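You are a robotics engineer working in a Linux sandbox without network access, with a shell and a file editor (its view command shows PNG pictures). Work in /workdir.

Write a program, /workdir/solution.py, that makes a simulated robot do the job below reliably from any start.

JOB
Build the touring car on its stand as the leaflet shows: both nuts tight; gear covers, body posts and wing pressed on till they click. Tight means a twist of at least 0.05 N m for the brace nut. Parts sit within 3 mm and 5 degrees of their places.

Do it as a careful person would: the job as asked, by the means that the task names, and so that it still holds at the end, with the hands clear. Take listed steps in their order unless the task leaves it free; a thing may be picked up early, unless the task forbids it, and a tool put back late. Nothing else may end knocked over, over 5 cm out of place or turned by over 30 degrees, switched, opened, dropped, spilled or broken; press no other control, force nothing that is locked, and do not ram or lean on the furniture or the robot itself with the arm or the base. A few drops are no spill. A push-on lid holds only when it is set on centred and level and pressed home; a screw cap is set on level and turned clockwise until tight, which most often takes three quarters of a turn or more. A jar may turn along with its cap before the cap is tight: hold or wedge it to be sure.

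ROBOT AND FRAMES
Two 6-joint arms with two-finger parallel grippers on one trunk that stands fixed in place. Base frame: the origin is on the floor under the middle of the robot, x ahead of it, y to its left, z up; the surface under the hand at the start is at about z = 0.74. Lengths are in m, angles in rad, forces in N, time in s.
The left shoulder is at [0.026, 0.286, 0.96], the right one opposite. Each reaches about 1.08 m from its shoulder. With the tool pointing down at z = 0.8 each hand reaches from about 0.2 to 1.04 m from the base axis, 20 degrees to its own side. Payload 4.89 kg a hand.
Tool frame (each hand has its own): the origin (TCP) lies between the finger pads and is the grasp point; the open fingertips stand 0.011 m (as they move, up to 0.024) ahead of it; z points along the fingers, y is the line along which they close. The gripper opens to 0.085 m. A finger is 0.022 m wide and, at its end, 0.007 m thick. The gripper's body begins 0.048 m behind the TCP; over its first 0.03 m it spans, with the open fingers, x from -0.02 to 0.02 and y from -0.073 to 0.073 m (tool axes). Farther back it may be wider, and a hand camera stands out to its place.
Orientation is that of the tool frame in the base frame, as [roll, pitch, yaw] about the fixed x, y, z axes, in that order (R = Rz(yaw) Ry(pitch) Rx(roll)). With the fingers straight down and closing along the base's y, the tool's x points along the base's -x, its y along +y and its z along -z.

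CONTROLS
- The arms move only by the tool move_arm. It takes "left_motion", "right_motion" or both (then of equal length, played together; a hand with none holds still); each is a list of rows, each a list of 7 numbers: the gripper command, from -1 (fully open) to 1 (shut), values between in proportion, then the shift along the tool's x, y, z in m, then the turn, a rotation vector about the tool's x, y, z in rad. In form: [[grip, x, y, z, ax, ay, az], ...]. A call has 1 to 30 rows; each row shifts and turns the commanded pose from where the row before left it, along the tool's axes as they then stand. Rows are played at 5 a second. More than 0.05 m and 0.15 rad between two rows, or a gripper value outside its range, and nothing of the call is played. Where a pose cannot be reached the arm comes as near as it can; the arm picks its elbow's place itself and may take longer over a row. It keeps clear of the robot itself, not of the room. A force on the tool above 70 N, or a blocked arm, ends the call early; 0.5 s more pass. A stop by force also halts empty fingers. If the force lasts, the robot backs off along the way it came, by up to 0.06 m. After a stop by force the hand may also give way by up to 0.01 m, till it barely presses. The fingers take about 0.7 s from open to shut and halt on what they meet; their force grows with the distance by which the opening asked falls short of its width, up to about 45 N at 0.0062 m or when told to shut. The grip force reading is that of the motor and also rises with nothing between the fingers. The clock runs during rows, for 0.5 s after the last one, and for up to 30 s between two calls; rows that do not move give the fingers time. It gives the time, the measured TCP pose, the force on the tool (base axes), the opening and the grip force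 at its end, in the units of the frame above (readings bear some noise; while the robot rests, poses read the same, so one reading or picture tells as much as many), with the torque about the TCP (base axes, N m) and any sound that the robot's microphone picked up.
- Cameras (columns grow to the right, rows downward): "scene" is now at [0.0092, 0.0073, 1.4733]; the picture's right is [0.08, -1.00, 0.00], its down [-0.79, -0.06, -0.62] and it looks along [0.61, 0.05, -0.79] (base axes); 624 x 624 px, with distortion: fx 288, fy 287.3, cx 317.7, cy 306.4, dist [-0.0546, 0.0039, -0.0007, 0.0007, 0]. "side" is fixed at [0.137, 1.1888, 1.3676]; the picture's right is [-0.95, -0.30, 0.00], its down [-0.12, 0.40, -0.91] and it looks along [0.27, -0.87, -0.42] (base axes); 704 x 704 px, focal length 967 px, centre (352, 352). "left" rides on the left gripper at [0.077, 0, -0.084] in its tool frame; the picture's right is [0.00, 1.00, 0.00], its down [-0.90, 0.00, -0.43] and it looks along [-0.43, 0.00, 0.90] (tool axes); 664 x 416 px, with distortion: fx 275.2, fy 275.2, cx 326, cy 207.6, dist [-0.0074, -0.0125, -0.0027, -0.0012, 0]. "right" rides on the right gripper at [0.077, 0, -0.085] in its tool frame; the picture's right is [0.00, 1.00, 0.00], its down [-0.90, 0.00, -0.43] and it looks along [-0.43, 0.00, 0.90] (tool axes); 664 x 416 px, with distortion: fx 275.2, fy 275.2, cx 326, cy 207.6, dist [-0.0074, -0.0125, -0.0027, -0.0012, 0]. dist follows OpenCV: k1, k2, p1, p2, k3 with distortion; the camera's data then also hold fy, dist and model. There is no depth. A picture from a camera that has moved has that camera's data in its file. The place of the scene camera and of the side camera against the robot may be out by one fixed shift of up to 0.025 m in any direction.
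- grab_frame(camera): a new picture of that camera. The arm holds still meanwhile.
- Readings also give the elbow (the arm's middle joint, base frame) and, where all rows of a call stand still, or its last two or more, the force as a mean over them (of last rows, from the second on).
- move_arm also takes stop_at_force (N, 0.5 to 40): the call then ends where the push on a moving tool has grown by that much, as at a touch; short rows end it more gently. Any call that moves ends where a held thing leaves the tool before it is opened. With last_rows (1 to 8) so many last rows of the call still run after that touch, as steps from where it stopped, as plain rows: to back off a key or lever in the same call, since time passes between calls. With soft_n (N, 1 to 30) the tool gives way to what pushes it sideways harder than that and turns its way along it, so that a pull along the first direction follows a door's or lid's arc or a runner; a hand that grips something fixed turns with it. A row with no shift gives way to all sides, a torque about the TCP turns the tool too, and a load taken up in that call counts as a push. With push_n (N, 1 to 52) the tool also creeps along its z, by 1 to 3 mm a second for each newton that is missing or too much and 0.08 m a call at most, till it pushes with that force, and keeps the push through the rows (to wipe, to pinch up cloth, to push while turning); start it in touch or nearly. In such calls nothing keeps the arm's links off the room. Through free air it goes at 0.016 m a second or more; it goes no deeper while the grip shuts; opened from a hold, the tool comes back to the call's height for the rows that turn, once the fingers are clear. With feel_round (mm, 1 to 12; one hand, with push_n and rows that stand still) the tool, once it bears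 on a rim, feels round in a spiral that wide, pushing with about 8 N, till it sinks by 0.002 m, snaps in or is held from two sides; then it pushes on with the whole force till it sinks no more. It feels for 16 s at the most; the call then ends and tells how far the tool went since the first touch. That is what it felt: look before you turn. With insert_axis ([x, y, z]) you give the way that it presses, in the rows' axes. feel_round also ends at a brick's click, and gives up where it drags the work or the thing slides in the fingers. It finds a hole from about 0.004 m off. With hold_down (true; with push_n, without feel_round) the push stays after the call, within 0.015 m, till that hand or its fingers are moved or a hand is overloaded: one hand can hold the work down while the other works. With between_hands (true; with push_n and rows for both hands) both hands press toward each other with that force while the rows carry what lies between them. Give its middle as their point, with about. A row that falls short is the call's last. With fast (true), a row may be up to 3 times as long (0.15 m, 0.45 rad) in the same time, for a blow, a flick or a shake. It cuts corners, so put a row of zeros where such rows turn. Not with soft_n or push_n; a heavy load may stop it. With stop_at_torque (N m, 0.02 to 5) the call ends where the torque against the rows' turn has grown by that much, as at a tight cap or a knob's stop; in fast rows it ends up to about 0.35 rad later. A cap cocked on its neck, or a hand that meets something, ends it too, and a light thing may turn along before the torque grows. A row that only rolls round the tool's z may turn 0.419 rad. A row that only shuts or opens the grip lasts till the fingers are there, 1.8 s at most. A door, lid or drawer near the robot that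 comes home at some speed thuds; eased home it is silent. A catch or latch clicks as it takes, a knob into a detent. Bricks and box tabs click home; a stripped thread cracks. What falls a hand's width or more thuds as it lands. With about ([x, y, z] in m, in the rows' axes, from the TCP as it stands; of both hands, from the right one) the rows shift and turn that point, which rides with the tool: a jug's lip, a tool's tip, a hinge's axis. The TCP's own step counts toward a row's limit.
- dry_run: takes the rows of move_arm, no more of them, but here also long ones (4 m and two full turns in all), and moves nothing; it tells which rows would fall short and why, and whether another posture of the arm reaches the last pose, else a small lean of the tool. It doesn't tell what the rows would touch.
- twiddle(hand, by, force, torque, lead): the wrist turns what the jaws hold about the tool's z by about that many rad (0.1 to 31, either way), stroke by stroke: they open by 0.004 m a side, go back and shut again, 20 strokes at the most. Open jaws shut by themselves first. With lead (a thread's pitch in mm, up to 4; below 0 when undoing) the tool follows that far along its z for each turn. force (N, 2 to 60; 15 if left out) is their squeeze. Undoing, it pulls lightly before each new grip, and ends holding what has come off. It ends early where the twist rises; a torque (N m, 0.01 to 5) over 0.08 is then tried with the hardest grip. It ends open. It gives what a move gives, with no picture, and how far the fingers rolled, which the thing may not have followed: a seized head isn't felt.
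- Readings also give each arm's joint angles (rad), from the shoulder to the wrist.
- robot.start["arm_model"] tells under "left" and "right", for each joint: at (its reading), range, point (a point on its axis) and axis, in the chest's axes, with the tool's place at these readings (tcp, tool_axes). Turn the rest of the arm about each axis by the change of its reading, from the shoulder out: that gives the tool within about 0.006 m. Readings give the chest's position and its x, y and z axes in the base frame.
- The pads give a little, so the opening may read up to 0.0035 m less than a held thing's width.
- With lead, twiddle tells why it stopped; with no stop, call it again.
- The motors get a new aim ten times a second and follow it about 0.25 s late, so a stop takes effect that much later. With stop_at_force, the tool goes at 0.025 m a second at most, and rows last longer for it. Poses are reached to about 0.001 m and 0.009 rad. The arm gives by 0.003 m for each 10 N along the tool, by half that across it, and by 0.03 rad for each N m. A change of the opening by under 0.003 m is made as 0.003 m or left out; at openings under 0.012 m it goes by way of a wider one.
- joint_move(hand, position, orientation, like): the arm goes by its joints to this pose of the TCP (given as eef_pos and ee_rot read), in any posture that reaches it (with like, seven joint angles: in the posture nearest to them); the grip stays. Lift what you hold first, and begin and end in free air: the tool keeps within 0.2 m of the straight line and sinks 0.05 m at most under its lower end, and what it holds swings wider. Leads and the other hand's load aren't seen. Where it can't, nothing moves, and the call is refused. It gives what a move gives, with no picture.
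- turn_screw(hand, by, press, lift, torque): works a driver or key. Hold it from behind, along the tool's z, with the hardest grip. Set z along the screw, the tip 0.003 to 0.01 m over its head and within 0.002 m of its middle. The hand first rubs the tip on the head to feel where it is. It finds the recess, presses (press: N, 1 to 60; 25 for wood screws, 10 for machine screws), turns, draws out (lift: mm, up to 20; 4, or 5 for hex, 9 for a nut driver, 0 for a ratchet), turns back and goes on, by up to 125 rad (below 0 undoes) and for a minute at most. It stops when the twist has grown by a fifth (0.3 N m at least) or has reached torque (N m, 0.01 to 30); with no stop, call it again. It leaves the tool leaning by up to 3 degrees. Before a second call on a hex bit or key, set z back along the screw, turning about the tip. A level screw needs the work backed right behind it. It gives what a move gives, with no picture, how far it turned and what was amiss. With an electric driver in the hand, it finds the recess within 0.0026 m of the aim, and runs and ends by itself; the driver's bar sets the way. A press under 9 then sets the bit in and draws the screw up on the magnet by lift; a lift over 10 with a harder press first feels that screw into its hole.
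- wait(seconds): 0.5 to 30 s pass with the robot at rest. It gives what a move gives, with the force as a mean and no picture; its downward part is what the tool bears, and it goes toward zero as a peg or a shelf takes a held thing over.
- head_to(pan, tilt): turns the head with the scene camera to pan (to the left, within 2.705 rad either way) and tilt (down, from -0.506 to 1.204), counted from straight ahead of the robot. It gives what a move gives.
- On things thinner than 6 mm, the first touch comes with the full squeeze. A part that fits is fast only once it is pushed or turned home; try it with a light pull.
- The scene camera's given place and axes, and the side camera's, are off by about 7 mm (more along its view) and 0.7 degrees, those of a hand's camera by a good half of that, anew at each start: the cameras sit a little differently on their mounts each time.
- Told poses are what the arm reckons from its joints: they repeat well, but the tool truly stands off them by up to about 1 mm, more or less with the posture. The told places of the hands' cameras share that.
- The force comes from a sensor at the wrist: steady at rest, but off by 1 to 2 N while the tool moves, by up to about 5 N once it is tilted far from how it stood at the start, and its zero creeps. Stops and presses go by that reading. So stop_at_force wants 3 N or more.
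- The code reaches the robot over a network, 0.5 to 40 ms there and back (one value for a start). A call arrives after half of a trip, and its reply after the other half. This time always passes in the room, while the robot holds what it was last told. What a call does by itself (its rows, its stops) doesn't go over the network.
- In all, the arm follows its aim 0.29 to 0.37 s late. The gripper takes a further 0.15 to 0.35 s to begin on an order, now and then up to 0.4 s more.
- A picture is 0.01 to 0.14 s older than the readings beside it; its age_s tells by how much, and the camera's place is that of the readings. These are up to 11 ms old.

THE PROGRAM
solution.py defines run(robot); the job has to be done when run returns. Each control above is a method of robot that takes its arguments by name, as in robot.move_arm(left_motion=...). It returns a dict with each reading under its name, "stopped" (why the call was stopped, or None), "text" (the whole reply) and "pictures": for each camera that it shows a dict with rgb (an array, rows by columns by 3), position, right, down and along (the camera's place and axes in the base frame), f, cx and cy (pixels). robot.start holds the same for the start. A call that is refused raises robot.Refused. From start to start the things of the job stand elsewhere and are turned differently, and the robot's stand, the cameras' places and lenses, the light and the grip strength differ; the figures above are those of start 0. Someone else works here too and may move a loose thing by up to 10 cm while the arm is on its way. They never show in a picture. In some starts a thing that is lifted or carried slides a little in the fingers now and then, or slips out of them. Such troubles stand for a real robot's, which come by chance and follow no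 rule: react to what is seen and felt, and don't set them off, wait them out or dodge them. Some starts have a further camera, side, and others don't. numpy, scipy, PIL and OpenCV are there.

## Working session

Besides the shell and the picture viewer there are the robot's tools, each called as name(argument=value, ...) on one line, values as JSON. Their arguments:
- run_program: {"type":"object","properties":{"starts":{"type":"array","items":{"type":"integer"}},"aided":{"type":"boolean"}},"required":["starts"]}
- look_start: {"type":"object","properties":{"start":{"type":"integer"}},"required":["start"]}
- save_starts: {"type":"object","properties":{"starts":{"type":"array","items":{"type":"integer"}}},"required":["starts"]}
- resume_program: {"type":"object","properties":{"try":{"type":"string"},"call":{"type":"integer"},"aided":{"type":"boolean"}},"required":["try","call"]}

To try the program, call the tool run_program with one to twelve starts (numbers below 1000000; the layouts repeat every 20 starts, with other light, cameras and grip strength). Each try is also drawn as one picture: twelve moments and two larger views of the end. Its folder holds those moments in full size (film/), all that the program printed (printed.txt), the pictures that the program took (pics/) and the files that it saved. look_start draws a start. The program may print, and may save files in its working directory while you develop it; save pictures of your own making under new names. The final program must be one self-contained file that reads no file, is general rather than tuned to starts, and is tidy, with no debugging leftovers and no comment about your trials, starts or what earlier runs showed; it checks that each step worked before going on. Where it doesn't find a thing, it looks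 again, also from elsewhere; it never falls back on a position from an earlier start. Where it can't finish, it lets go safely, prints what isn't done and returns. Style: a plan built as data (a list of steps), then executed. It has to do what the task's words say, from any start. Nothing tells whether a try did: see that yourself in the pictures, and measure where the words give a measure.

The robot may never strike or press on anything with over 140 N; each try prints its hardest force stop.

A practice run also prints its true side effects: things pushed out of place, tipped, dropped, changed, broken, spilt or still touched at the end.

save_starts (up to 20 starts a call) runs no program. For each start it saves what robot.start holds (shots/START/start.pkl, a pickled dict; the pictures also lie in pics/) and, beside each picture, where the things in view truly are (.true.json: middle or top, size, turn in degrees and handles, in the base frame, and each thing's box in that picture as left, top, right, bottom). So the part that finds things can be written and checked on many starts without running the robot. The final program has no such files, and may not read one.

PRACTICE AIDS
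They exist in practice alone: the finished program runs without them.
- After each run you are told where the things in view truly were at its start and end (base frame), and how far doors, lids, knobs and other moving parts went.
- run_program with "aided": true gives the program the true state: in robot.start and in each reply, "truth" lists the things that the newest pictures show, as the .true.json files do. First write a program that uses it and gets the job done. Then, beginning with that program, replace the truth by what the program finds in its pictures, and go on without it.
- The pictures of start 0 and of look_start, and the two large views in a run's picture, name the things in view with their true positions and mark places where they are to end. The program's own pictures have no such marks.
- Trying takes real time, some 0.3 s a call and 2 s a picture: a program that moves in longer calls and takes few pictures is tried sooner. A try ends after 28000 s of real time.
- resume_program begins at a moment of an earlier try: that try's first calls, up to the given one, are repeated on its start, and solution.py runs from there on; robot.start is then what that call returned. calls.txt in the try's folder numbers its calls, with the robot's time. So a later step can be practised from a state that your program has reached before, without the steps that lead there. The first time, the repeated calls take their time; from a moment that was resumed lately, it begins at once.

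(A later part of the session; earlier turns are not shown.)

```bash
cd /workdir && cat src/c_view.py src/e_find.py | head -c 29500
```

```text
# ---------------------------------------------------------------------------
# Pictures, and fitting a shape to the edges in them
# ---------------------------------------------------------------------------

def told_pose(picture):
    u, _, vt = np.linalg.svd(np.array([picture['right'], picture['down'], picture['along']]).T)
    return pose_of(np.array(picture['position']) * 1000, u @ vt)


# Each colour's tint against the mat's (log red/green, log blue/green), the least and the most that a pixel may
# have of it, how far it may stray to the side, and the range of its log brightness.
COLOURS = dict(
    purple=((0.33, 0.62), 0.3, 2.0, 0.12, (-1.6, 0.7)),
    yellow=((0.2, -1.2), 0.45, 2.0, 0.11, (-1.0, 0.9)),
    brass=((0.21, -0.68), 0.45, 1.7, 0.1, (-1.4, 0.7)),
    orange=((0.68, -0.95), 0.45, 2.0, 0.2, (-1.4, 0.9)),
    cream=((0.08, -0.12), 0.55, 1.9, 0.045, (-0.7, 0.7)),
    red=((1.35, 0.24), 0.27, 2.0, 0.22, (-1.8, 0.8)),
    green=((-1.0, -0.68), 0.38, 3.5, 0.25, (-1.8, 0.7)),
    teal=((-1.0, 0.02), 0.4, 2.0, 0.16, (-1.5, 0.7)),
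    blue=((-0.4, 0.62), 0.35, 2.0, 0.22, (-1.6, 0.7)),
    white=((0.03, 0.065), 0.45, 2.5, 0.04, (-0.7, 2.0)),
    grey=((0.02, 0.08), 0.35, 2.4, 0.055, (-1.5, -0.02)),
    black=((0.025, 0.1), 0.1, 3.0, 0.12, (-9.0, -0.45)),
)


def ramp(values, middle, width):
    return (0.5 + (values - middle) / width).clip(0, 1)


class View:
    """A picture of a hand's camera; clear marks the pixels that the fingers leave free."""

    def __init__(self, picture, hand):
        self.hand, self.rgb = hand, np.asarray(picture['rgb'], np.uint8)
        self.focal = np.array([picture['f'], picture.get('fy', picture['f'])])
        self.centre = np.array([picture['cx'], picture['cy']])
        self.dist = np.array(picture.get('dist', np.zeros(5)), float)
        self.tool = told_pose(picture) @ inverse(hand.told_mount)
        self.size = np.array(self.rgb.shape[1::-1])
        fingers = np.zeros(self.rgb.shape[:2], np.uint8)
        for solid in gripper_shape(round(np.clip(hand.opening, 0, OPEN))).solids:
            fill(fingers, self.project(moved(inverse(hand.mount), solid.corners)), 1)
        margin = 5 if hand.calibrated else 41
        self.clear = cv2.dilate(fingers, np.ones((margin, margin), np.uint8)) == 0
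        self.tints, self.maps = None, {}

    @property
    def pose(self):
        return self.tool @ self.hand.mount

    def project(self, points):
        """Pixels of points given in the camera's frame; far outside the picture for those it can't see."""
        flat = (points[:, :2] / np.maximum(points[:, 2:], 1e-3)).clip(-9, 9)
        k1, k2, p1, p2, _ = self.dist
        r2 = np.minimum(np.square(flat).sum(axis=1, keepdims=True), 2.8)
        skew = np.array([p2, p1])
        return (flat * (1 + r2 * (k1 + k2 * r2) + 2 * flat @ skew[:, None]) + r2 * skew) * self.focal + self.centre

    def pixels(self, points):
        return self.project(moved(inverse(self.pose), points))

    def shows(self, pixels, margin=3):
        inside = ((pixels >= margin) & (pixels < self.size - 1 - margin)).all(axis=1)
        column, row = np.rint(pixels[inside]).astype(int).T
        inside[inside] = self.clear[row, column]
        return inside

    def colour(self, name):
        """How much each pixel looks like that colour (0 to 255)."""
        if self.tints is None:
            logs = np.log(cv2.GaussianBlur(self.rgb.astype(np.float32), (0, 0), 0.7) / self.hand.mat_colour + 0.05)
            tints = np.stack([logs[..., 0] - logs[..., 1], logs[..., 2] - logs[..., 1], logs.max(axis=2)])
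            mat = tints[:, (np.hypot(tints[0], tints[1]) < 0.025) & (tints[2] > -0.6)]
            if mat.shape[1] > 8000:
                tints -= (np.median(mat, axis=1) - [0, 0, 0.05])[:, None, None]
            self.tints = tints.astype(np.float16)
        if name not in self.maps:
            (a, b), least, most, stray, (darkest, brightest) = COLOURS[name]
            red, blue, light = self.tints.astype(np.float32)
            share, aside = (red * a + blue * b) / (a * a + b * b), np.abs(red * b - blue * a) / math.hypot(a, b)
            likeness = (ramp(share, least, 0.3) * ramp(-share, -most, 0.6) * ramp(-aside, -stray, 0.8 * stray)
                        * ramp(light, darkest, 0.3) * ramp(-light, -brightest, 0.3))
            self.maps[name] = (255 * likeness).astype(np.uint8)
        return self.maps[name]

    def ground_point(self, pixel, height):
        """Where the ray through the pixel meets the level plane at that height."""
        matrix = np.array([[self.focal[0], 0, self.centre[0]], [0, self.focal[1], self.centre[1]], [0, 0, 1]])
        flat = cv2.undistortPoints(np.array([[pixel]], float), matrix, self.dist)[0, 0]
        ray, eye = self.pose[:3, :3] @ [*flat, 1], self.pose[:3, 3]
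        return eye + ray * (height - eye[2]) / min(ray[2], -1e-3)


def fill(canvas, pixels, value):
    cv2.fillConvexPoly(canvas, cv2.convexHull((pixels * 16).astype(np.int32)), value, cv2.LINE_8, 4)


def find_edges(image, pixels, normals, reach):
    """For each pixel the signed way along its normal to the likeliest edge, and that edge's strength."""
    step = 0.5 if reach < 5 else 1.0
    ways = np.arange(-reach - 1 - step, reach + 1 + step + 0.01, step)
    spots = pixels[:, None] + ways[None, :, None] * normals[:, None]
    along = normals[:, None, ::-1] * [1, -1]
    profile = sum(cv2.remap(image, (spots + s * along).astype(np.float32), None, cv2.INTER_CUBIC,
                            borderMode=cv2.BORDER_REPLICATE).astype(np.float32) for s in (-1, 0, 1)) / 3
    slope = np.linalg.norm(profile[:, 2:] - profile[:, :-2], axis=2) / (2 * step)
    left, middle, right = slope[:, :-2], slope[:, 1:-1], slope[:, 2:]
    ways = ways[2:-2]
    merit = np.where((middle >= left) & (middle > right), middle * np.exp(-(ways / reach) ** 2), 0)
    rows, best = np.arange(len(pixels)), merit.argmax(axis=1)
    left, middle, right = left[rows, best], middle[rows, best], right[rows, best]
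    fine = (0.5 * (right - left) / np.maximum(2 * middle - left - right, 1e-6)).clip(-0.5, 0.5)
    return ways[best] + fine * step, np.where(merit[rows, best] > 0, middle, 0)


def edges_in_view(shape, pose, view, others):
    """The shape's edge samples that the view shows, given other shapes at their poses."""
    eye = view.pose[:3, 3]
    index = shape.edges_seen(moved(inverse(pose), eye))
    index = index[view.shows(view.pixels(moved(pose, shape.points[index])))]
    for other, at in others:
        to_other = inverse(at)
        index = index[~other.hides(moved(to_other, eye), moved(to_other @ pose, shape.points[index]))]
    return index


def edge_rows(shape, pose, view, index, reach):
    """Linear equations for a step of the pose that brings these edge samples onto the picture's edges."""
    local = inverse(view.pose) @ pose
    points = moved(local, shape.points[index])
    pixels = view.project(points)
    rates = np.stack([view.project(points + 0.01 * axis) - pixels for axis in local[:3, :3].T], axis=2) * 100
    normals = unit(np.einsum('ijk,ik->ij', rates, shape.tangents[index]))[:, ::-1] * [1, -1]
    pull = np.einsum('ij,ijk->ik', normals, rates)
    return np.c_[pull, np.cross(shape.points[index], pull)], *find_edges(view.rgb, pixels, normals, reach)


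def fit(shape, pose, views, spread, others=(), axes=np.eye(3), reaches=(4, 3, 2, 1.5, 1.5)):
    """The pose that matches the pictures' edges, and how well each edge sample agrees (0 to 1).
    spread says how far the shape's middle may shift along the axes and turn about them."""
    to_axes = axes.T @ pose[:3, :3]
    stiffness = np.block([[to_axes, to_axes @ np.cross(np.eye(3), shape.middle).T], [np.zeros((3, 3)), to_axes]])
    stiffness /= np.array(spread)[:, None]
    start, prior = pose, stiffness.T @ stiffness
    for turn_number, reach in enumerate(reaches):
        if turn_number % 2 == 0:
            seen = [(view, edges_in_view(shape, pose, view, others)) for view in views]
        found = [edge_rows(shape, pose, view, index, reach) for view, index in seen if len(index)]
        if not found:
            return start, np.zeros(1)
        rows, ways, strength = map(np.concatenate, zip(*found))
        step = np.zeros(6)
        for scale in (0.8, 0.5, 0.35, 0.3):
            miss = (ways - rows @ step) / max(scale * reach, 0.7)
            weight = strength ** 2 / (strength ** 2 + 64) / (1 + miss ** 2) ** 2
            step = np.linalg.solve(rows.T @ (rows * weight[:, None]) + prior,
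                                   rows.T @ (weight * ways) + prior @ offset(pose, start))
        pose = nudged(pose, step)
    return pose, weight
# ---------------------------------------------------------------------------
# Finding parts by their colours
# ---------------------------------------------------------------------------

RING = np.ones((7, 7), np.uint8)
LIKELY, SURE = 0.46, 0.55


def covered(view, things, height):
    """The pixels taken by the fingers and by those solids of the things that stand higher than the height."""
    canvas = np.zeros(view.clear.shape, np.uint8)
    for shape, pose in things:
        corners = moved(pose, shape.corners)
        local = moved(inverse(view.pose), corners)
        pixels = view.project(local)
        for span in shape.spans:
            if corners[span, 2].max() > height and local[span, 2].min() > 5:
                fill(canvas, pixels[span], 1)
    return (cv2.dilate(canvas, np.ones((5, 5), np.uint8)) > 0) | ~view.clear


class Likeness:
    """Scores poses of a shape near a place by painting it into views: the overlap of its colours with those
    seen (0 to 1), where the key colour counts most. Channel 0 of the maps holds any of its colours, channel 1
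    the key colour and the last two the others."""

    def __init__(self, shape, key, views, things, place, grain=1.1):
        self.shape = shape
        colours = [key] + sorted({s.colour for s in shape.solids} - {key})
        self.paints = [(255, *(255 * (c == s.colour) for c in colours)) for s in shape.solids]
        self.views = []
        for view in views:
            maps = np.dstack([view.colour(c) for c in (colours * 4)[:4]])[..., [3, 0, 1, 2]].copy()
            maps[..., 0] = maps.max(axis=2) * ~covered(view, things, -math.inf)
            maps[covered(view, things, place[2])] = (0, 90, 90, 90)
            detail = view.focal[0] / np.linalg.norm(view.pose[:3, 3] - place)
            scale = min(1, 1 / (detail * grain))
            maps = cv2.resize(maps, None, fx=scale, fy=scale, interpolation=cv2.INTER_AREA)
            self.views.append((view, inverse(view.pose), maps, scale, (detail * scale) ** -2))

    def __call__(self, pose, count=None):
        matched, total = np.zeros(2), np.full(2, 1e-9)
        for view, to_camera, maps, scale, weight in self.views[:count]:
            local = to_camera @ pose
            pixels = (view.project(moved(local, self.shape.corners)) + 0.5) * scale - 0.5
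            left, top, width, height = cv2.boundingRect(pixels.astype(np.float32)) + np.array([-3, -3, 6, 6])
            if max(width, height) > 1000:
                return 0
            pixels = ((pixels - (left, top)) * 16).astype(np.int32)
            canvas = np.zeros((height, width, 4), np.uint8)
            for k in np.argsort(-np.square(moved(local, self.shape.centres)).sum(axis=1)):
                cv2.fillConvexPoly(canvas, cv2.convexHull(pixels[self.shape.spans[k]]), self.paints[k], cv2.LINE_8, 4)
            area = np.array(cv2.sumElems(canvas)[:2])
            seen = maps[max(0, top):max(0, top + height), max(0, left):max(0, left + width)]
            canvas = canvas[max(0, -top):, max(0, -left):][:seen.shape[0], :seen.shape[1]]
            sums, inside, spilt = np.zeros(4), 0, 0
            if seen.size:
                sums, inside = np.array(cv2.sumElems(seen & canvas)), cv2.sumElems(canvas)[:2]
                spilt = cv2.sumElems(seen & seen[..., :1] & cv2.dilate(canvas, RING) & ~canvas)[:2]
            matched += weight * ([sums[1:].sum(), sums[1]] + 0.35 * (area - inside))
            total += weight * (area + spilt)
        return (matched / total).mean()

    def slide(self, pose, eye, rises):
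        """The best of the poses that lie higher by these rises on the ray to the eye."""
        ray = eye - moved(pose, self.shape.middle)
        return max((shifted(pose, rise * ray / ray[2]) for rise in rises), key=self)

    def climb(self, pose, steps, freedoms, axes=None):
        """The best pose nearby, as (score, pose). Freedoms 0 to 2 are shifts along the axes (level ones unless
        given) and 3 to 5 turns about them."""
        if axes is None:
            long = pose[:3, np.argmax((self.shape.high - self.shape.low) * np.hypot(pose[0, :3], pose[1, :3]))]
            axes = turn(Z, math.atan2(long[1], long[0]))
        frame = pose_of(moved(pose, self.shape.middle), axes)
        riding = inverse(frame) @ pose
        squares = np.square(np.ptp(moved(riding, self.shape.corners), axis=0))
        moves = np.diag(1 / np.r_[1, 1, 1, np.sqrt(squares.sum() - squares) / 3 + 4])
        best = self(pose)
        for step in steps:
            for _ in range(6):
                before = best
                for freedom in freedoms:
                    for _ in range(2):
                        trial = nudged(frame, step * moves[freedom])
                        if (score := self(trial @ riding)) > best:
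                            frame, best = trial, score
                            break
                        moves[freedom] *= -1
                if best < before + 0.004:
                    break
        return best, frame @ riding


def blobs(kind, view, things, height):
    """Places at that height where the view shows a patch of the part's key colour, of about its size."""
    mask = (view.colour(kind.key) > 110) & ~covered(view, things, height - 5)
    mask = cv2.morphologyEx(mask.astype(np.uint8), cv2.MORPH_OPEN, np.ones((3, 3), np.uint8))
    _, _, stats, centres = cv2.connectedComponentsWithStats(mask)
    found = []
    for count, centre in zip(stats[1:, cv2.CC_STAT_AREA], centres[1:]):
        if count > 12:
            place = view.ground_point(centre, height)
            ray = moved(inverse(view.pose), place)
            share = count * ray[2] ** 3 / np.linalg.norm(ray) / view.focal.prod() / kind.key_area
            if 0.15 < share < 3.5:
                found.append((abs(math.log(share)), place, view, centre))
    return found


def best_views(views, place, things, count):
    """Up to so many views that show the place well, from different sides."""
    rays = {}
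    for view in views:
        eye = view.pose[:3, 3]
        around = place + 9 * np.vstack([np.eye(3), -np.eye(3)[:2]])
        seen = view.shows(view.pixels(around))
        for shape, pose in things:
            seen &= ~shape.hides(moved(inverse(pose), eye), moved(inverse(pose), around), slack=12)
        if seen.sum() > 1:
            rays[view] = (place - eye, seen.mean())
    chosen = []

    def worth(view):
        ray, seen = rays[view]
        novel = min([angle_between(ray, rays[other][0]) for other in chosen] + [0.5])
        return seen ** 2 * (0.2 + novel) / np.linalg.norm(ray) ** 2

    while len(chosen) < min(count, len(rays)):
        chosen.append(max((view for view in rays if view not in chosen), key=worth))
    return chosen


def resting_guesses(kind, view, pixel, level):
    """All the ways in which the part can lie at that level with its key colour at the pixel."""
    guesses = []
    for up in kind.ups:
        x, y, _ = view.ground_point(pixel, level + (kind.key_point - kind.shape.corners).dot(up).max())
        round_top = kind.spin is not None and abs(kind.spin @ up) > 0.99
        yaws = np.arange(0, 1 if round_top else 180 if kind.twin and abs(up[2]) > 0.99 else 360, 15) * DEG
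        guesses += [kind.resting(up, yaw, [x, y, level]) for yaw in yaws]
    return guesses


def recognise(kind, views, bench, things, guesses, eye, rises=range(-12, 17, 4)):
    """The guess that matches best once it is refined, as (score, pose); the guesses look right from the eye but
    may be off in height. The part is taken to lie in one of its resting ways, upright above all, unless
    another pose matches clearly better."""
    likeness = Likeness(kind.shape, kind.key, views, things, moved(guesses[0], kind.shape.middle))
    ranked = sorted(((likeness(pose, 2), pose) for pose in guesses), key=lambda pair: -pair[0])
    lifted, first = max(((likeness.slide(pose, eye, rises), pose) for _, pose in ranked[:6]), key=lambda pair: likeness(pair[0]))
    if abs((way := lifted[:3, 3] - first[:3, 3])[2]) > 5:
        ranked += [(likeness(pose, 2), pose) for pose in (shifted(guess, way) for guess in guesses)]
        ranked.sort(key=lambda pair: -pair[0])
    starts = []
    for score, pose in ranked:
        kin = [other for other in starts if kind.apart(pose[2, :3], other[2, :3]) < 5 * DEG]
        if (score > max(0.15, (0.7 if kin else 0.55) * ranked[0][0]) and len(kin) < 2 + 2 * (len(starts) < 6)
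                and all(misfit(kind, pose, other)[1] > 40 * DEG or abs(pose[2, 3] - other[2, 3]) > 5 for other in kin)):
            starts.append(pose)
    flat = sorted((likeness.climb(pose, (3, 1.5), (0, 1, 5)) for pose in starts), key=lambda pair: -pair[0])
    flat = [pose for rank, (score, pose) in enumerate(flat) if score > max(0.25, flat[0][0] - 0.16)
            and (rank < 3 or all(kind.apart(pose[2, :3], other[2, :3]) > 5 * DEG for _, other in flat[:rank]))]
    chosen = flat[:2] + [pose for pose in flat[2:] if pose[2, 2] > 0.99][:1]
    raised = [likeness.climb(likeness.slide(pose, eye, (0, -3, 3, -6, 6)), (1.5,), (2, 0, 1, 5))[1] for pose in chosen]
    tilted = [likeness.climb(pose, (3, 1.5), (3, 4, 2, 0, 1, 5))[1] for pose in raised]
    fits = [fit(kind.shape, pose, views, (3, 3, 3, tilt, tilt, 0.15), things)
            for poses, tilt in ((flat + raised, 1e-4), (raised + tilted, 0.15)) for pose in poses]
    results, edges = [(0, guesses[0])], max([len(agreement) for _, agreement in fits], default=1)
    for pose, agreement in fits:
        up, support = pose[2, :3], gap(kind.shape, pose, [(ROOM, bench.mat)] + things, 4, enough=-5)
        score = 0.5 * (likeness(pose) + 0.3 + (agreement - 0.3).sum() / edges) - 0.02 * max(0, abs(support) - 1.5)
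        score += 0.025 + 0.02 * any(kind.apart(up, rest) < 0.3 * DEG for rest in kind.ups) + (0.05 if kind.plain else 0.012) * (up[2] - 1)
        results.append((score, pose))
    return max(results, key=lambda pair: pair[0])


def alike(kind, pose, other):
    """The pose, turned within the part's symmetry to come nearest to the other."""
    options = [pose, pose @ pose_of(rot=turn(Z, math.pi))][:1 + kind.twin]
    if kind.spin is not None:
        options = [pose_of(p[:3, 3], swing(other[:3, :3] @ kind.spin, p[:3, :3] @ kind.spin) @ other[:3, :3]) for p in options]
    return max(options, key=lambda p: np.sum(p[:3, :3] * other[:3, :3]))


def misfit(kind, pose, other):
    """How far apart two poses of a part are: the distance of its middles and the angle."""
    pose = alike(kind, pose, other)
    return (np.linalg.norm(moved(pose, kind.shape.middle) - moved(other, kind.shape.middle)),
            np.linalg.norm(rotvec(inverse(other) @ pose)))


def search(kind, views, bench, things, count=1, raised=0, expected=None):
    """The likeliest poses of a part among the things as (score, pose), best first. raised is how far over
    the mat it is thought to lie; an expected pose is tried first."""
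    height = bench.mat[2, 3] + raised + kind.key_point[2] - kind.shape.low[2]
    seeds = [seed for view in views for seed in blobs(kind, view, things, height) if bench.holds(seed[1])]
    tried, results = [], []
    if expected is not None:
        key, lowest = moved(expected, kind.key_point), moved(expected, kind.shape.corners)[:, 2].min()
        level = lowest if lowest > bench.level(key) + 12 else bench.level(key)
        guesses = [expected] + resting_guesses(kind, views[0], views[0].pixels(key[None])[0], level)
        results.append(recognise(kind, views, bench, things, guesses, views[0].pose[:3, 3]))
    for _, place, view, pixel in sorted(seeds, key=lambda s: s[0] + np.linalg.norm(s[1] - s[2].pose[:3, 3]) / 150):
        if len(tried) > count + 7 or sum(score > SURE for score, _ in results) >= count:
            break
        explained = any(score > LIKELY and kind.shape.nearest(moved(inverse(pose), place[None]), 12) < 12
                        for score, pose in results)
        if not explained and all(np.linalg.norm(place - other) > 12 for other in tried):
            tried.append(place)
            if chosen := best_views(views, place, things, 3):
                guesses = resting_guesses(kind, view, pixel, bench.level(place) + raised)
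                results.append(recognise(kind, chosen, bench, things, guesses, view.pose[:3, 3]))
    distinct = []
    for score, pose in sorted(results, key=lambda pair: -pair[0]):
        if all(misfit(kind, pose, other)[0] > 10 for _, other in distinct):
            distinct.append((score, pose))
    return distinct


# ---------------------------------------------------------------------------
# The chassis, and the true places of the cameras
# ---------------------------------------------------------------------------

def spot_chassis(view, height):
    """The rough pose of the chassis, whose red posts and studs stand out, as (score, pose)."""
    mask = (view.colour('red') > 110) & view.clear
    _, _, stats, centres = cv2.connectedComponentsWithStats(mask.astype(np.uint8))
    largest = np.argsort(-stats[1:, cv2.CC_STAT_AREA])[:14] + 1
    places = [view.ground_point(centres[k], height + 36) for k in largest]
    if not places:
        return 0, None
    likeness = Likeness(CHASSIS, 'red', [view], [], places[0], grain=3)
    guesses = [pose_of(place - 36 * Z, turn(Z, yaw * DEG)) @ pose_of((-x, -y, 0))
               for place in places for yaw in range(0, 360, 10) for x, y in ((-32, -35), (60, -35))]
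    climbs = [likeness.climb(pose, (8, 4, 2), (0, 1, 5)) for pose in sorted(guesses, key=likeness)[-6:]]
    return max(climbs, key=lambda pair: pair[0])


def calibrate(hand, views, car):
    """Corrects the place of the hand's camera so that its views agree about the chassis.
    Gives the chassis' pose and how far the views still disagree (1 is usual)."""
    def errors(steps):
        mount, pose = nudged(hand.told_mount, steps[:6]), nudged(car, steps[6:])
        apart = [offset(local, inverse(view.tool @ mount) @ pose) / np.repeat((0.4, 0.002), 3) for view, local in zip(views, seen)]
        return np.concatenate(apart + [steps / np.repeat((5, 0.01, 15, 0.03), 3)])

    steps = np.zeros(12)
    for reaches in ((8, 6, 4, 3, 2), (5, 3, 2, 1.5), (3, 2, 1.5, 1.5)):
        pose, seen = nudged(car, steps[6:]), []
        for view in views:
            starts = [pose]
            if not steps.any():
                likeness = Likeness(CHASSIS, 'red', [view], [], pose[:3, 3] + 30 * Z)
                starts.append(likeness.climb(pose, (6, 3, 1.5), (0, 1, 2, 5))[1])
            fits = [fit(CHASSIS, start, [view], (5, 5, 5, 0.02, 0.02, 0.02), reaches=reaches) for start in starts]
            seen.append(inverse(view.pose) @ max(fits, key=lambda pair: pair[1].mean())[0])
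        result = least_squares(errors, steps, loss='soft_l1', x_scale=np.repeat((1, 0.005, 1, 0.005), 3))
        steps, hand.mount = result.x, nudged(hand.told_mount, result.x[:6])
    return nudged(car, steps[6:]), math.sqrt(np.mean(result.fun[:-12] ** 2))


def mat_colour(views, bench):
    """The colour of the mat in these views, which all other colours are judged against."""
    grid = moved(bench.mat, [(x, y, 0) for x in range(-340, 341, 8) for y in range(-236, 85, 8)])
    samples = []
    for view in views:
        pixels = view.pixels(grid)
        column, row = np.rint(pixels[view.shows(pixels)]).astype(int).T
        samples.append(view.rgb[row, column])
    samples = np.vstack(samples).astype(np.float32)
    bright = samples[samples[:, 1] > np.percentile(samples[:, 1], 40)]
    return np.median(bright / bright[:, 1:2], axis=0) * np.float32(np.percentile(bright[:, 1], 30))
```

```bash
cd /workdir && ls runs | tail -30; ls runs/016_start101; cat runs/016_start101/notes.txt | cut -c1-230 | head -220
```

```text
011_start4
011_start5
011_start6
011_start7
011_start8
011_start9
012_start10
012_start11
012_start12
012_start13
012_start14
012_start15
012_start16
012_start17
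012_start18
012_start19
012_start7
013_start4
014_start4
015_start4
016_start100
016_start101
016_start102
016_start106
016_start107
016_start109
016_start112
016_start113
016_start116
016_start119
calls.txt
film
film.png
log.pkl
notes.txt
pics
printed.txt
solution.py
   3     4 chassis 0.40 [723.4 -108.7 748.0] -90.0
  15    27 calibrated left [731.4 -108.1 747.9] [-3.1 1.7 3.9] 0.97 0.47
  29    66 calibrated right [731.9 -106.7 748.8] [2.1 2.5 6.2] 0.78 0.48
  54    99   found axle 0.59 ([-239.6 -0.9 28.9] 0 180) 0
  54    99   found axle 0.57 ([242.9 -0.4 29.5] 0 180) 0
  54    99   found deck 0.67 ([0.9 -130.8 12.2] 0 180) 0
  54    99   found shaft 0.59 ([267.6 -197.3 20.6] 5 0) 0
  54    99   found battery 0.74 ([-289.7 -197.6 6.7] 0 180) 0
  54    99   found wing 0.72 ([393.8 29.3 9.1] 0 84) 0
  54    99   found cover 0.73 ([-370.6 104.6 1.9] 9 92) 0
  54    99   found cover 0.70 ([377.0 -69.8 3.1] 11 110) 0
  54    99   found brace 0.57 ([-188.0 -227.8 11.3] 0 84) 0
  54    99   found servo 0.62 ([8.7 -187.7 17.0] 0 167) 0
  54    99   found control 0.70 ([60.5 -183.0 11.1] 0 -122) 0
  54    99   found motor 0.61 ([132.8 -196.7 16.2] 0 0) 0
  54    99   found bumper 0.85 ([-231.4 -133.1 6.8] 0 90) 0
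  54    99   found nut 0.72 ([-236.7 -257.1 -3.5] 0 105) 0
  54    99   found nut 0.61 ([417.9 -134.3 -2.2] 0 108) 0
  54    99   found receiver 0.67 ([-64.4 -65.7 8.5] 0 -108) 0
  54    99   found post 0.72 ([299.5 -86.6 6.4] 90 140) 0
  54    99   found post 0.70 ([-353.0 -95.7 4.9] 90 -115) 0
  54    99 fit the battery at (14, -35, 22)
  60   131   located battery 0.76 ([-289.8 -197.4 7.2] 0 180) (0.57 0.00)
  60   131   move left seat c1.3 w30+12/8 tip[0.0 0.0 10.0] lean 0/0 pull 0
  64   142     before grasp [-0.4 -1.0 0.0] 2.36 0.12 0.28
  64   142 !! Trying again: the battery is no longer where it was
  71   155   located battery 0.73 ([-265.3 -215.2 7.5] 0 180) (30.3 0.00)
  78   165   located battery 0.75 ([-265.3 -215.4 7.4] 0 180) (0.25 0.00)
  78   165   move left seat c1.3 w30+12/8 tip[0.0 0.0 10.0] lean 0/0 pull 0
  82   175     before grasp [-0.3 0.1 -0.0] 0.05 0.73 0.90
  84   179     gripped 29.9 of 30 off [-0.4 0.3 0.2] [0.1 0.0 -0.0] [-0.6 -0.1 0.2]
  87   182     load ((([-0.5 0.1 -0.0] 0.53) 76.2 0.71 0.86) (([-1.5 0.0 1.4] -0.48) 58.1 0.52 0.87))
  90   192     car [1.1 -0.4 -1.3] [-0.0 -0.1 0.2] 0.44 1327
  90   192     load ((([0.9 -0.1 0.1] -0.88) 49.3 0.46 0.86) (([-0.2 -0.0 3.0] -0.88) 46.6 0.41 0.86))
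  92   195     down -0.49 off [-0.2 -0.3 -0.1] [0.3 -0.1] [-0.5 0.1 -0.4]
  95   199     car [0.1 -0.1 0.2] [0.1 -0.1 -0.0] 0.49 1614
  95   199     seated [0.1 -0.3 -0.2] 0.42 0.80 0.89
  95   199 fit the brace at (14, -35, 41)
 103   212   located brace 0.70 ([-187.0 -228.3 8.3] 35 84) (3.18 0.62)
 103   212   move right seat c4.0 w8+7/8 tip[0.0 0.0 8.5] lean 35/0 pull 0
 108   229     before grasp [1.0 0.5 -0.0] 0.17 0.66 0.87
 111   234     gripped 8.10 of 8 off [0.4 -0.1 -0.4] [0.0 0.2 0.1] [0.2 -0.3 1.0]
 114   237     load ((([-0.2 -0.1 0.0] 0.03) 84.8 0.61 0.68) (([1.1 -0.1 10.4] 14.8) 70.6 0.39 0.71))
 117   244     car [-1.0 0.6 0.8] [0.1 0.1 -0.2] 0.47 1412
 117   244     load ((([0.0 0.0 0.0] 0.16) 82.2 0.59 0.67) (([0.3 0.1 10.8] 12.2) 57.1 0.33 0.71))
 119   248     down 0.04 off [-0.1 -0.1 -0.1] [-0.2 0.3] [-0.1 0.3 0.9]
 122   252     car [-0.1 0.1 -0.0] [0.1 -0.0 0.0] 0.50 1489
 122   252     seated [0.1 0.2 0.1] 0.27 0.64 0.80
 122   252 screw on the nut at (-32, -35, 45)
 132   274   located nut 0.66 ([-237.3 -257.1 -2.9] 0 127) (0.80 0.00)
 132   274   move left seat c2.8 w16+12/8 tip[0.0 0.0 4.0] lean 0/0 pull 0
 137   285     before grasp [-0.6 -0.1 0.0] 0.00 0.61 0.80
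 141   291     gripped 16.1 of 16 off [0.3 0.3 -0.3] [0.1 -0.0 0.1] [-0.3 0.3 0.2]
 144   293     load ((([-0.3 0.1 -0.0] -0.15) 35.9 0.51 0.79) (([-0.1 0.0 -0.0] 23.6) 17.7 0.23 0.80))
 147   300     car [0.9 -0.6 -0.7] [-0.1 0.4 0.3] 0.51 1204
 147   300     load ((([-0.7 0.0 -0.1] 0.29) 30.1 0.44 0.62) (([-0.9 0.0 -0.1] -7.43) 22.0 0.32 0.61))
 149   303     down -2.81 off [-0.2 0.1 0.3] [0.2 0.2] [-0.2 0.9 0.0]
 150   369     twiddle 20.4 False (: 7)
 151   432     twiddle 15.7 False (: 6)
 152   456     twiddle 2.23 True (: 3 stopped: the twist at the wrist rose to the torque asked for)
 154   458     car [-0.9 0.2 0.0] [-0.2 -0.4 0.3] 0.49 1398
 154   458     seated [-0.6 0.0 0.0] 0.11 0.63 0.66
 154   458 screw on the nut at (60, -35, 45)
 164   480   located nut 0.66 ([417.4 -133.7 -2.3] 0 123) (0.80 0.00)
 164   480   move right seat c2.8 w16+12/8 tip[0.0 0.0 4.0] lean 0/0 pull 0
 169   490     before grasp [-0.0 -0.4 0.0] 0.00 0.65 0.77
 172   495     gripped 16.1 of 16 off [0.2 0.1 -0.3] [-0.1 0.1 -0.1] [-0.1 -0.0 0.3]
 175   498     load ((([-0.4 -0.0 -0.0] -0.10) 33.7 0.48 0.79) (([-0.3 -0.0 -0.0] 15.4) 25.6 0.35 0.81))
 178   506     car [-1.0 0.6 1.0] [0.0 -0.0 -0.1] 0.48 1001
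 178   506     load ((([0.2 0.0 0.1] 0.00) 26.9 0.38 0.64) (([0.4 0.0 0.0] 31.5) 15.3 0.19 0.64))
 180   510     down -2.93 off [-0.2 0.4 -0.2] [0.3 0.2] [-0.4 0.3 -0.2]
 181   571     twiddle 16.1 False (: 6)
 182   633     twiddle 15.7 False (: 6)
 183   687     twiddle 6.65 True (: 6 stopped: the twist at the wrist rose to the torque asked for)
 185   689     car [1.7 -0.3 0.6] [-0.3 0.1 -1.1] 0.49 1695
 185   689     seated [-0.1 -1.0 -0.0] 0.02 0.61 0.70
 185   689 fit the control at (-16.5, 33, 22)
 193   702   located control 0.71 ([60.9 -181.6 9.7] 0 -123) (2.02 0.02)
 193   702   move right seat c1.3 w26+12/8 tip[0.0 0.0 9.0] lean 0/0 pull 0
 197   712     before grasp [0.0 0.3 0.0] 0.01 0.55 0.79
 199   716     gripped 26.0 of 26 off [0.5 -0.0 0.0] [0.1 -0.0 0.1] [-0.2 0.2 0.3]
 202   718     load ((([0.3 0.0 -0.1] -0.06) 312.9 0.55 0.72) (([0.0 0.0 1.3] 3.60) 272.6 0.47 0.73))
 205   727     car [-1.0 -0.2 -0.1] [0.3 0.3 -0.1] 0.47 756
 205   727     load ((([0.2 0.0 -0.0] -0.85) 274.8 0.48 0.63) (([0.1 0.0 2.9] 10.5) 232.0 0.40 0.66))
 207   730     down 4.09 off [0.0 -0.1 0.1] [-0.3 0.1] [-0.2 1.7 -0.8]
 208   748     feel 3 8 [-0.9 2.6 -4.5] [0.2 0.7 7.2] None ( [-0.0005, 0.0027, -0.0002])
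 208   748     felt -0.40 off [-0.1 1.1 -3.4] [-2.2 -0.9]
 211   752     car [-1.1 -0.3 -0.0] [0.1 0.1 0.7] 0.44 982
 211   752     seated [-0.5 0.1 0.3] 2.02 0.52 0.82
 211   752 fit the servo at (-55.3, 33, 22)
 218   765   located servo 0.69 ([8.1 -188.0 15.4] 3 167) (1.74 0.06)
 218   765   move right seat c1.4 w32+12/8 tip[-0.1 0.0 11.0] lean 3/0 pull 0
 223   778     before grasp [-0.0 -0.2 -0.0] 1.23 0.42 0.81
 227   785     gripped 32.5 of 32 off [0.6 -0.7 -0.1] [0.2 0.2 -0.1] [0.0 0.1 0.7]
 230   787     load ((([-0.1 -0.0 0.0] -0.33) 50.0 0.46 0.81) (([-0.0 -0.0 -0.1] -1.67) 40.3 0.37 0.81))
 232   795     short by [-1.4 -0.6 -4.9] (700.0 1112.9 -1.25) ht_joint angles: [0.316, 0.838, 0.0, 1.087, 1.923, 1.574, -1.243]
right_elbow: [0.358, -0.3152, 1.244]
right joints allow a turn about the tool's z of: [4.189, -1.745]
chest position: [-0.0, -0.0, 0.9601]
chest axes: [[1.0, 0.0, 0.0], [0.0, 1.0, 0.0], [0.0, 0.0, 1.0]]
head pan, tilt: [-0.188, 0.932]
 232   795 !! Trying again: the right arm did not get where it was sent
 236   804     load ((([0.4 -0.1 0.1] -0.12) 41.8 0.38 0.83) (([0.4 -0.1 0.1] -0.12) 41.8 0.38 0.83))
 241   812     laid ([-56.4 -220.0 17.5] 0 0)
 248   824   located servo 0.66 ([-56.3 -219.7 16.2] 1 -1) (0.32 0.03)
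 248   824   move right seat c1.4 w32+12/8 tip[-0.1 0.0 11.0] lean 1/0 pull 0
 253   835     before grasp [0.2 0.1 -0.0] 0.35 0.39 0.82
 256   840     gripped 32.0 of 32 off [-0.2 0.2 -0.3] [0.2 -0.2 0.1] [-0.1 0.0 0.3]
 259   843     load ((([0.1 0.0 0.0] 0.29) 46.0 0.44 0.82) (([0.3 0.0 -0.1] -1.81) 29.9 0.28 0.81))
 262   848     car [0.0 -0.1 -0.2] [0.2 -0.4 0.0] 0.47 780
 262   848     load ((([0.0 -0.0 -0.0] 0.54) 41.7 0.39 0.81) (([0.0 -0.0 -0.0] 0.54) 41.7 0.39 0.81))
 264   852     down 0.09 off [-0.0 0.2 -0.0] [0.2 0.0] [-0.1 0.3 0.4]
 267   855     car [0.1 -0.0 -0.1] [-0.1 -0.1 -0.1] 0.46 969
 267   855     seated [0.0 0.3 -0.0] 1.60 0.40 0.79
 267   855 fit the receiver at (-56, -35, 22)
 273   866   located receiver 0.67 ([-65.8 -66.0 6.3] 0 -108) (2.66 0.01)
 273   866   move right seat c2.2 w26+12/8 tip[4.0 0.0 9.0] lean 0/0 pull 4
 277   875     before grasp [0.2 -0.4 -0.0] 0.14 0.59 0.90
 281   881     gripped 26.0 of 26 off [0.0 -0.4 0.4] [0.2 -0.2 0.1] [0.1 0.1 0.3]
 285   885     load ((([-0.6 0.0 -0.1] -0.06) 31.0 0.63 0.86) (([-0.3 -0.0 -0.0] 13.5) 15.3 0.33 0.85))
 288   892     car [0.1 -0.0 -0.2] [0.1 0.3 -0.1] 0.40 871
 288   892     load ((([0.1 0.0 0.0] -0.44) 20.5 0.42 0.23) (([-17.6 0.0 -3.7] 40.6) 12.4 0.21 0.36))
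 290   896     down -1.60 off [-0.2 -0.1 0.0] [-0.2 -0.2] [0.6 0.6 1.1]
 293   899     car [-0.1 0.2 -0.2] [0.1 0.0 -0.0] 0.45 1030
 293   899     seated [0.7 0.0 -0.1] 0.28 0.70 0.63
 293   899 fit the motor at (30, 27.1, 41.6)
 300   912   located motor 0.64 ([132.9 -197.4 15.7] 1 0) (0.87 0.00)
 300   912   move right seat c3.7 w54+7/8 tip[5.0 2.0 1.0] lean 0/0 pull 0
 305   924     before grasp [0.6 0.0 0.0] 0.05 0.45 0.71
 308   928     gripped 54.1 of 54 off [0.5 -0.1 0.3] [-0.0 -0.0 0.0] [0.0 0.6 1.9]
 311   931     load ((([0.1 -0.1 -0.0] -0.05) 61.1 0.36 0.81) (([0.1 -0.1 -0.0] -0.05) 61.1 0.36 0.81))
 314   936     car [0.1 0.1 0.6] [-0.3 -0.4 0.2] 0.47 1749
 314   936     load ((([0.4 -0.1 -0.0] 0.24) 70.9 0.41 0.74) (([-0.4 -0.3 1.5] 4.92) 67.8 0.39 0.76))
 316   941     down -0.95 off [-0.2 -0.1 0.2] [-0.1 0.0] [0.1 0.2 0.4]
 319   945     car [0.1 0.1 0.3] [0.1 0.0 0.0] 0.47 1769
 319   945     seated [0.2 -0.6 -0.4] 0.90 0.35 0.70
 319   945 fit the axle at (-100, 0, 41.6)
 328   964   located axle 0.56 ([-240.0 -0.6 29.4] 0 180) (0.67 0.00)
 328   964   move left seat c4.4 w6+12/8 tip[0.0 -39.0 -8.0] lean 0/0 pull 0
 332   974     before grasp [-0.3 0.3 0.0] 0.03 0.35 0.68
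 335   979     gripped 6.00 of 6 off [-0.0 0.3 0.4] [-0.1 0.2 0.1] [-0.2 0.8 0.6]
 338   982     load ((([-0.3 0.0 0.2] -0.49) 117.6 0.35 0.65) (([-0.8 0.0 0.1] -3.85) 130.2 0.34 0.65))
 341   987     car [1.1 -1.0 -1.2] [-0.2 0.0 0.1] 0.46 1356
 341   987     load ((([-0.1 0.1 0.1] -0.04) 143.5 0.42 0.66) (([-0.8 0.1 1.4] -2.32) 150.4 0.38 0.67))
 343   992     down -0.18 off [0.1 0.2 -0.2] [0.3 0.4] [-0.3 0.3 1.1]
 346   996     car [-0.1 0.2 -0.2] [0.1 -0.0 0.0] 0.46 1467
 346   996     seated [0.3 -0.1 0.1] 0.79 0.40 0.63
 346   996 fit the axle at (100, 0, 41.6)
 355  1015   located axle 0.61 ([242.6 0.1 29.5] 3 180) (0.62 0.00)
 355  1015   move right seat c3.9 w6+12/8 tip[0.0 -31.0 -8.0] lean 0/0 pull 0
 359  1025     before grasp [-0.1 -0.2 0.0] 0.03 0.31 0.71
 362  1030     gripped 5.70 of 6 off [0.4 0.4 -0.2] [-0.2 -0.1 0.1] [0.1 0.3 0.4]
 365  1033     load ((([-0.5 0.1 -0.0] 1.07) 129.7 0.30 0.65) (([-0.7 0.1 -0.1] -0.05) 135.5 0.32 0.65))
 368  1038     car [-1.0 1.0 1.1] [-0.1 0.0 -0.1] 0.49 1183
 368  1038     load ((([0.0 -0.1 -0.0] 0.35) 138.3 0.32 0.66) (([-0.7 -0.1 -0.0] -5.62) 138.1 0.32 0.67))
 370  1043     down -0.51 off [0.1 0.3 0.2] [0.4 0.7] [0.5 0.4 0.8]
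 373  1047     car [0.0 -0.2 0.0] [0.0 0.0 -0.0] 0.46 1265
 373  1047     seated [0.4 0.4 0.1] 0.18 0.38 0.63
 373  1047 fit the shaft at (0, 0, 41.5)
 380  1059   located shaft 0.67 ([267.9 -197.4 20.2] 12 0) (0.43 0.00)
 380  1059   move right seat c4.8 w6+12/4 tip[-6.7 0.0 -6.0] lean 0/0 pull 0
 385  1073     before grasp [0.0 0.1 -0.0] 0.04 0.57 0.82
 388  1078     gripped 5.70 of 6 off [0.2 -0.1 -0.1] [-0.1 0.0 0.0] [0.1 0.3 0.6]
 391  1080     load ((([-0.1 0.0 0.0] -1.06) 116.1 0.48 0.72) (([-0.5 -0.1 6.0] -0.02) 113.2 0.46 0.72))
 394  1086     car [-0.1 -0.1 -0.4] [-0.1 -0.0 -0.1] 0.44 489
 394  1086     load ((([-0.4 -0.1 -0.0] 0.01) 110.9 0.46 0.67) (([-0.4 -0.1 -0.0] 0.04) 110.8 0.46 0.67))
 396  1091     down 0.20 off [0.1 -0.1 0.0] [-0.0 0.2] [-0.4 0.6 -0.1]
 399  1095     car [-0.0 -0.1 -0.3] [0.1 0.1 -0.0] 0.42 527
 399  1095     seated [0.3 0.5 0.0] 0.21 0.46 0.82
 399  1095 fit the cover at (-100, 0, 46.75)
 407  1113   located cover 0.69 ([-371.2 104.8 2.4] 9 92) (0.79 0.02)
 407  1113   move left seat c1.3 w40+12/8 tip[0.0 0.0 3.5] lean 9/0 pull 0
 412  1124     before grasp [0.0 -0.1 -0.0] 0.52 0.60 0.92
 415  1129     gripped 39.5 of 40 off [0.3 -0.2 -0.1] [-0.1 0.2 -0.1] [-0.1 0.2 0.8]
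 418  1132     load ((([-0.4 0.0 -0.0] 1.14) 52.7 0.47 0.80) (([0.1 -0.0 1.5] 4.70) 61.6 0.53 0.81))
 422  1141     car [1.2 -0.9 -0.9] [-0.1 -0.4 0.4] 0.49 525
 422  1141     load ((([-0.9 0.0 -0.2] -2.99) 28.8 0.25 0.51) (([-5.9 -0.0 0.0] 3.42) 45.1 0.41 0.57))
 424  1144     down 0.88 off [-0.0 0.0 -0.2] [-0.5 0.2] [-0.3 0.2 0.9]
 425  1161     feel 3 8 [0.6 -2.4 -1.4] [-0.0 0.3 7.9] None ( [0.0006, -0.0025, -0.0015])
 425  1161     felt -0.51 off [0.0 -0.2 1.4] [1.8 1.0]
 428  1166     car [-0.8 0.6 0.2] [-0.1 0.5 -0.1] 0.42 691
 428  1166     seated [3.1 0.0 -0.3] 1.30 0.37 0.62
 428  1166 !! Trying again: the cover is not in its seat
 431  1176     short by [-10.7 -5.7 -4.3] (457.3 1322.0 0.80) _joint angles: [-0.801, -0.257, 0.0, 1.953, 1.695, 1.571, -0.801]
right_elbow: [-0.0101, -0.338, 1.3711]
left joints allow a turn about the tool's z of: [2.269, -3.84]
chest position: [-0.0, -0.0, 0.9601]
chest axes: [[1.0, 0.0, 0.0], [0.0, 1.0, 0.0], [0.0, 0.0, 1.0]]
head pan, tilt: [-0.188, 0.932]
 431  1176 !! Trying again: the left arm did not get where it was sent
 437  1189   located cover 0.57 ([-90.1 11.3 38.1] 87 -1) (21.2 1.52)
 441  1196   located cover 0.39 ([-91.4 12.2 35.2] 89 7) (3.17 1.39)
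 449  1215   found cover 0.34 ([-86.9 5.8 41.5] 0 -93) 44
 449  1215   found cover 0.67 ([-94.5 -0.4 55.0] 8 178) 62
 453  1226   located cover 0.59 ([-93.3 10.7 38.7] 85 0) (19.8 1.51)
 457  1235   located cover 0.38 ([-95.2 11.2 40.6] 87 -1) (2.74 0.12)
 457  1235 !! Trying again: the cover is not to be made out
 462  1245   located cover 0.68 ([377.3 -69.6 3.8] 12 109) (0.77 0.01)
 462  1245   move right seat c1.3 w40+12/8 tip[0.0 0.0 3.5] lean 12/0 pull 0
 467  1256     before grasp [0.1 0.2 -0.0] 0.09 0.58 0.87
 470  1261     gripped 39.5 of 40 off [-0.3 0.0 0.1] [-0.0 -0.1 0.2] [0.2 0.2 1.0]
 473  1264     load ((([-0.2 -0.1 -0.1] 0.85) 64.0 0.56 0.62) (([4.9 0.0 10.2] 38.8) 27.0 0.25 0.86))
 475  1270     right (stopped in row 7 (right hand): the force on the tool changed by as much as was asked; the commanded pose now lies on the row's line, as far along as the tool got) [0.0 -0.3 1.9]
 475  1270 !! Trying again: the right hand met something on its way down
 479  1282     load ((([0.2 -0.0 0.1] -2.50) 71.0 0.62 0.55) (([0.2 -0.0 0.1] -2.50) 71.0 0.62 0.55))
 484  1290     laid ([-42.5 -219.7 7.3] 0 0)
 492  1304   located cover 0.58 ([-42.8 -219.4 5.5] 0 180) (0.96 0.00)
 492  1304   move right seat c1.3 w40+12/8 tip[0.0 0.0 3.5] lean 0/0 pull 0
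 496  1315     before grasp [-0.5 -0.6 -0.0] 0.02 0.68 0.77
 499  1320     gripped 39.5 of 40 off [0.2 -0.3 -0.2] [0.2 0.0 -0.1] [0.1 0.3 0.9]
 502  1322     load ((([-0.6 -0.1 -0.1] -0.27) 84.1 0.74 0.56) (([0.8 0.0 1.6] 14.0) 28.7 0.25 0.57))
 504  1331     right (stopped in row 7 (right hand): the force on the tool changed by as much as was asked; the commanded pose now lies on the row's line, as far along as the tool got) [-0.6 0.0 2.6]
 504  1331 !! Trying again: the right hand met something on its way down
 508  1339     load ((([0.6 -0.1 0.1] -0.83) 68.7 0.59 0.51) (([-1.0 -0.0 2.8] -3.94) 59.5 0.50 0.52))
 512  1346     laid ([-41.6 -219.7 5.7] 0 0)
 519  1358   located cover 0.40 ([-45.2 -213.7 -1.3] 0 180) (10.4 0.01)
 528  1380   found cover 0.62 ([-40.7 -219.7 6.2] 0 180) 0
 533  1390   located cover 0.43 ([-40.8 -215.0 -0.9] 0 180) (8.57 0.00)
 542  1412   found cover 0.62 ([-40.8 -219.7 6.0] 0 180) 0
 547  1421   located cover 0.43 ([-40.8 -215.0 -1.2] 0 180) (8.62 0.00)
```

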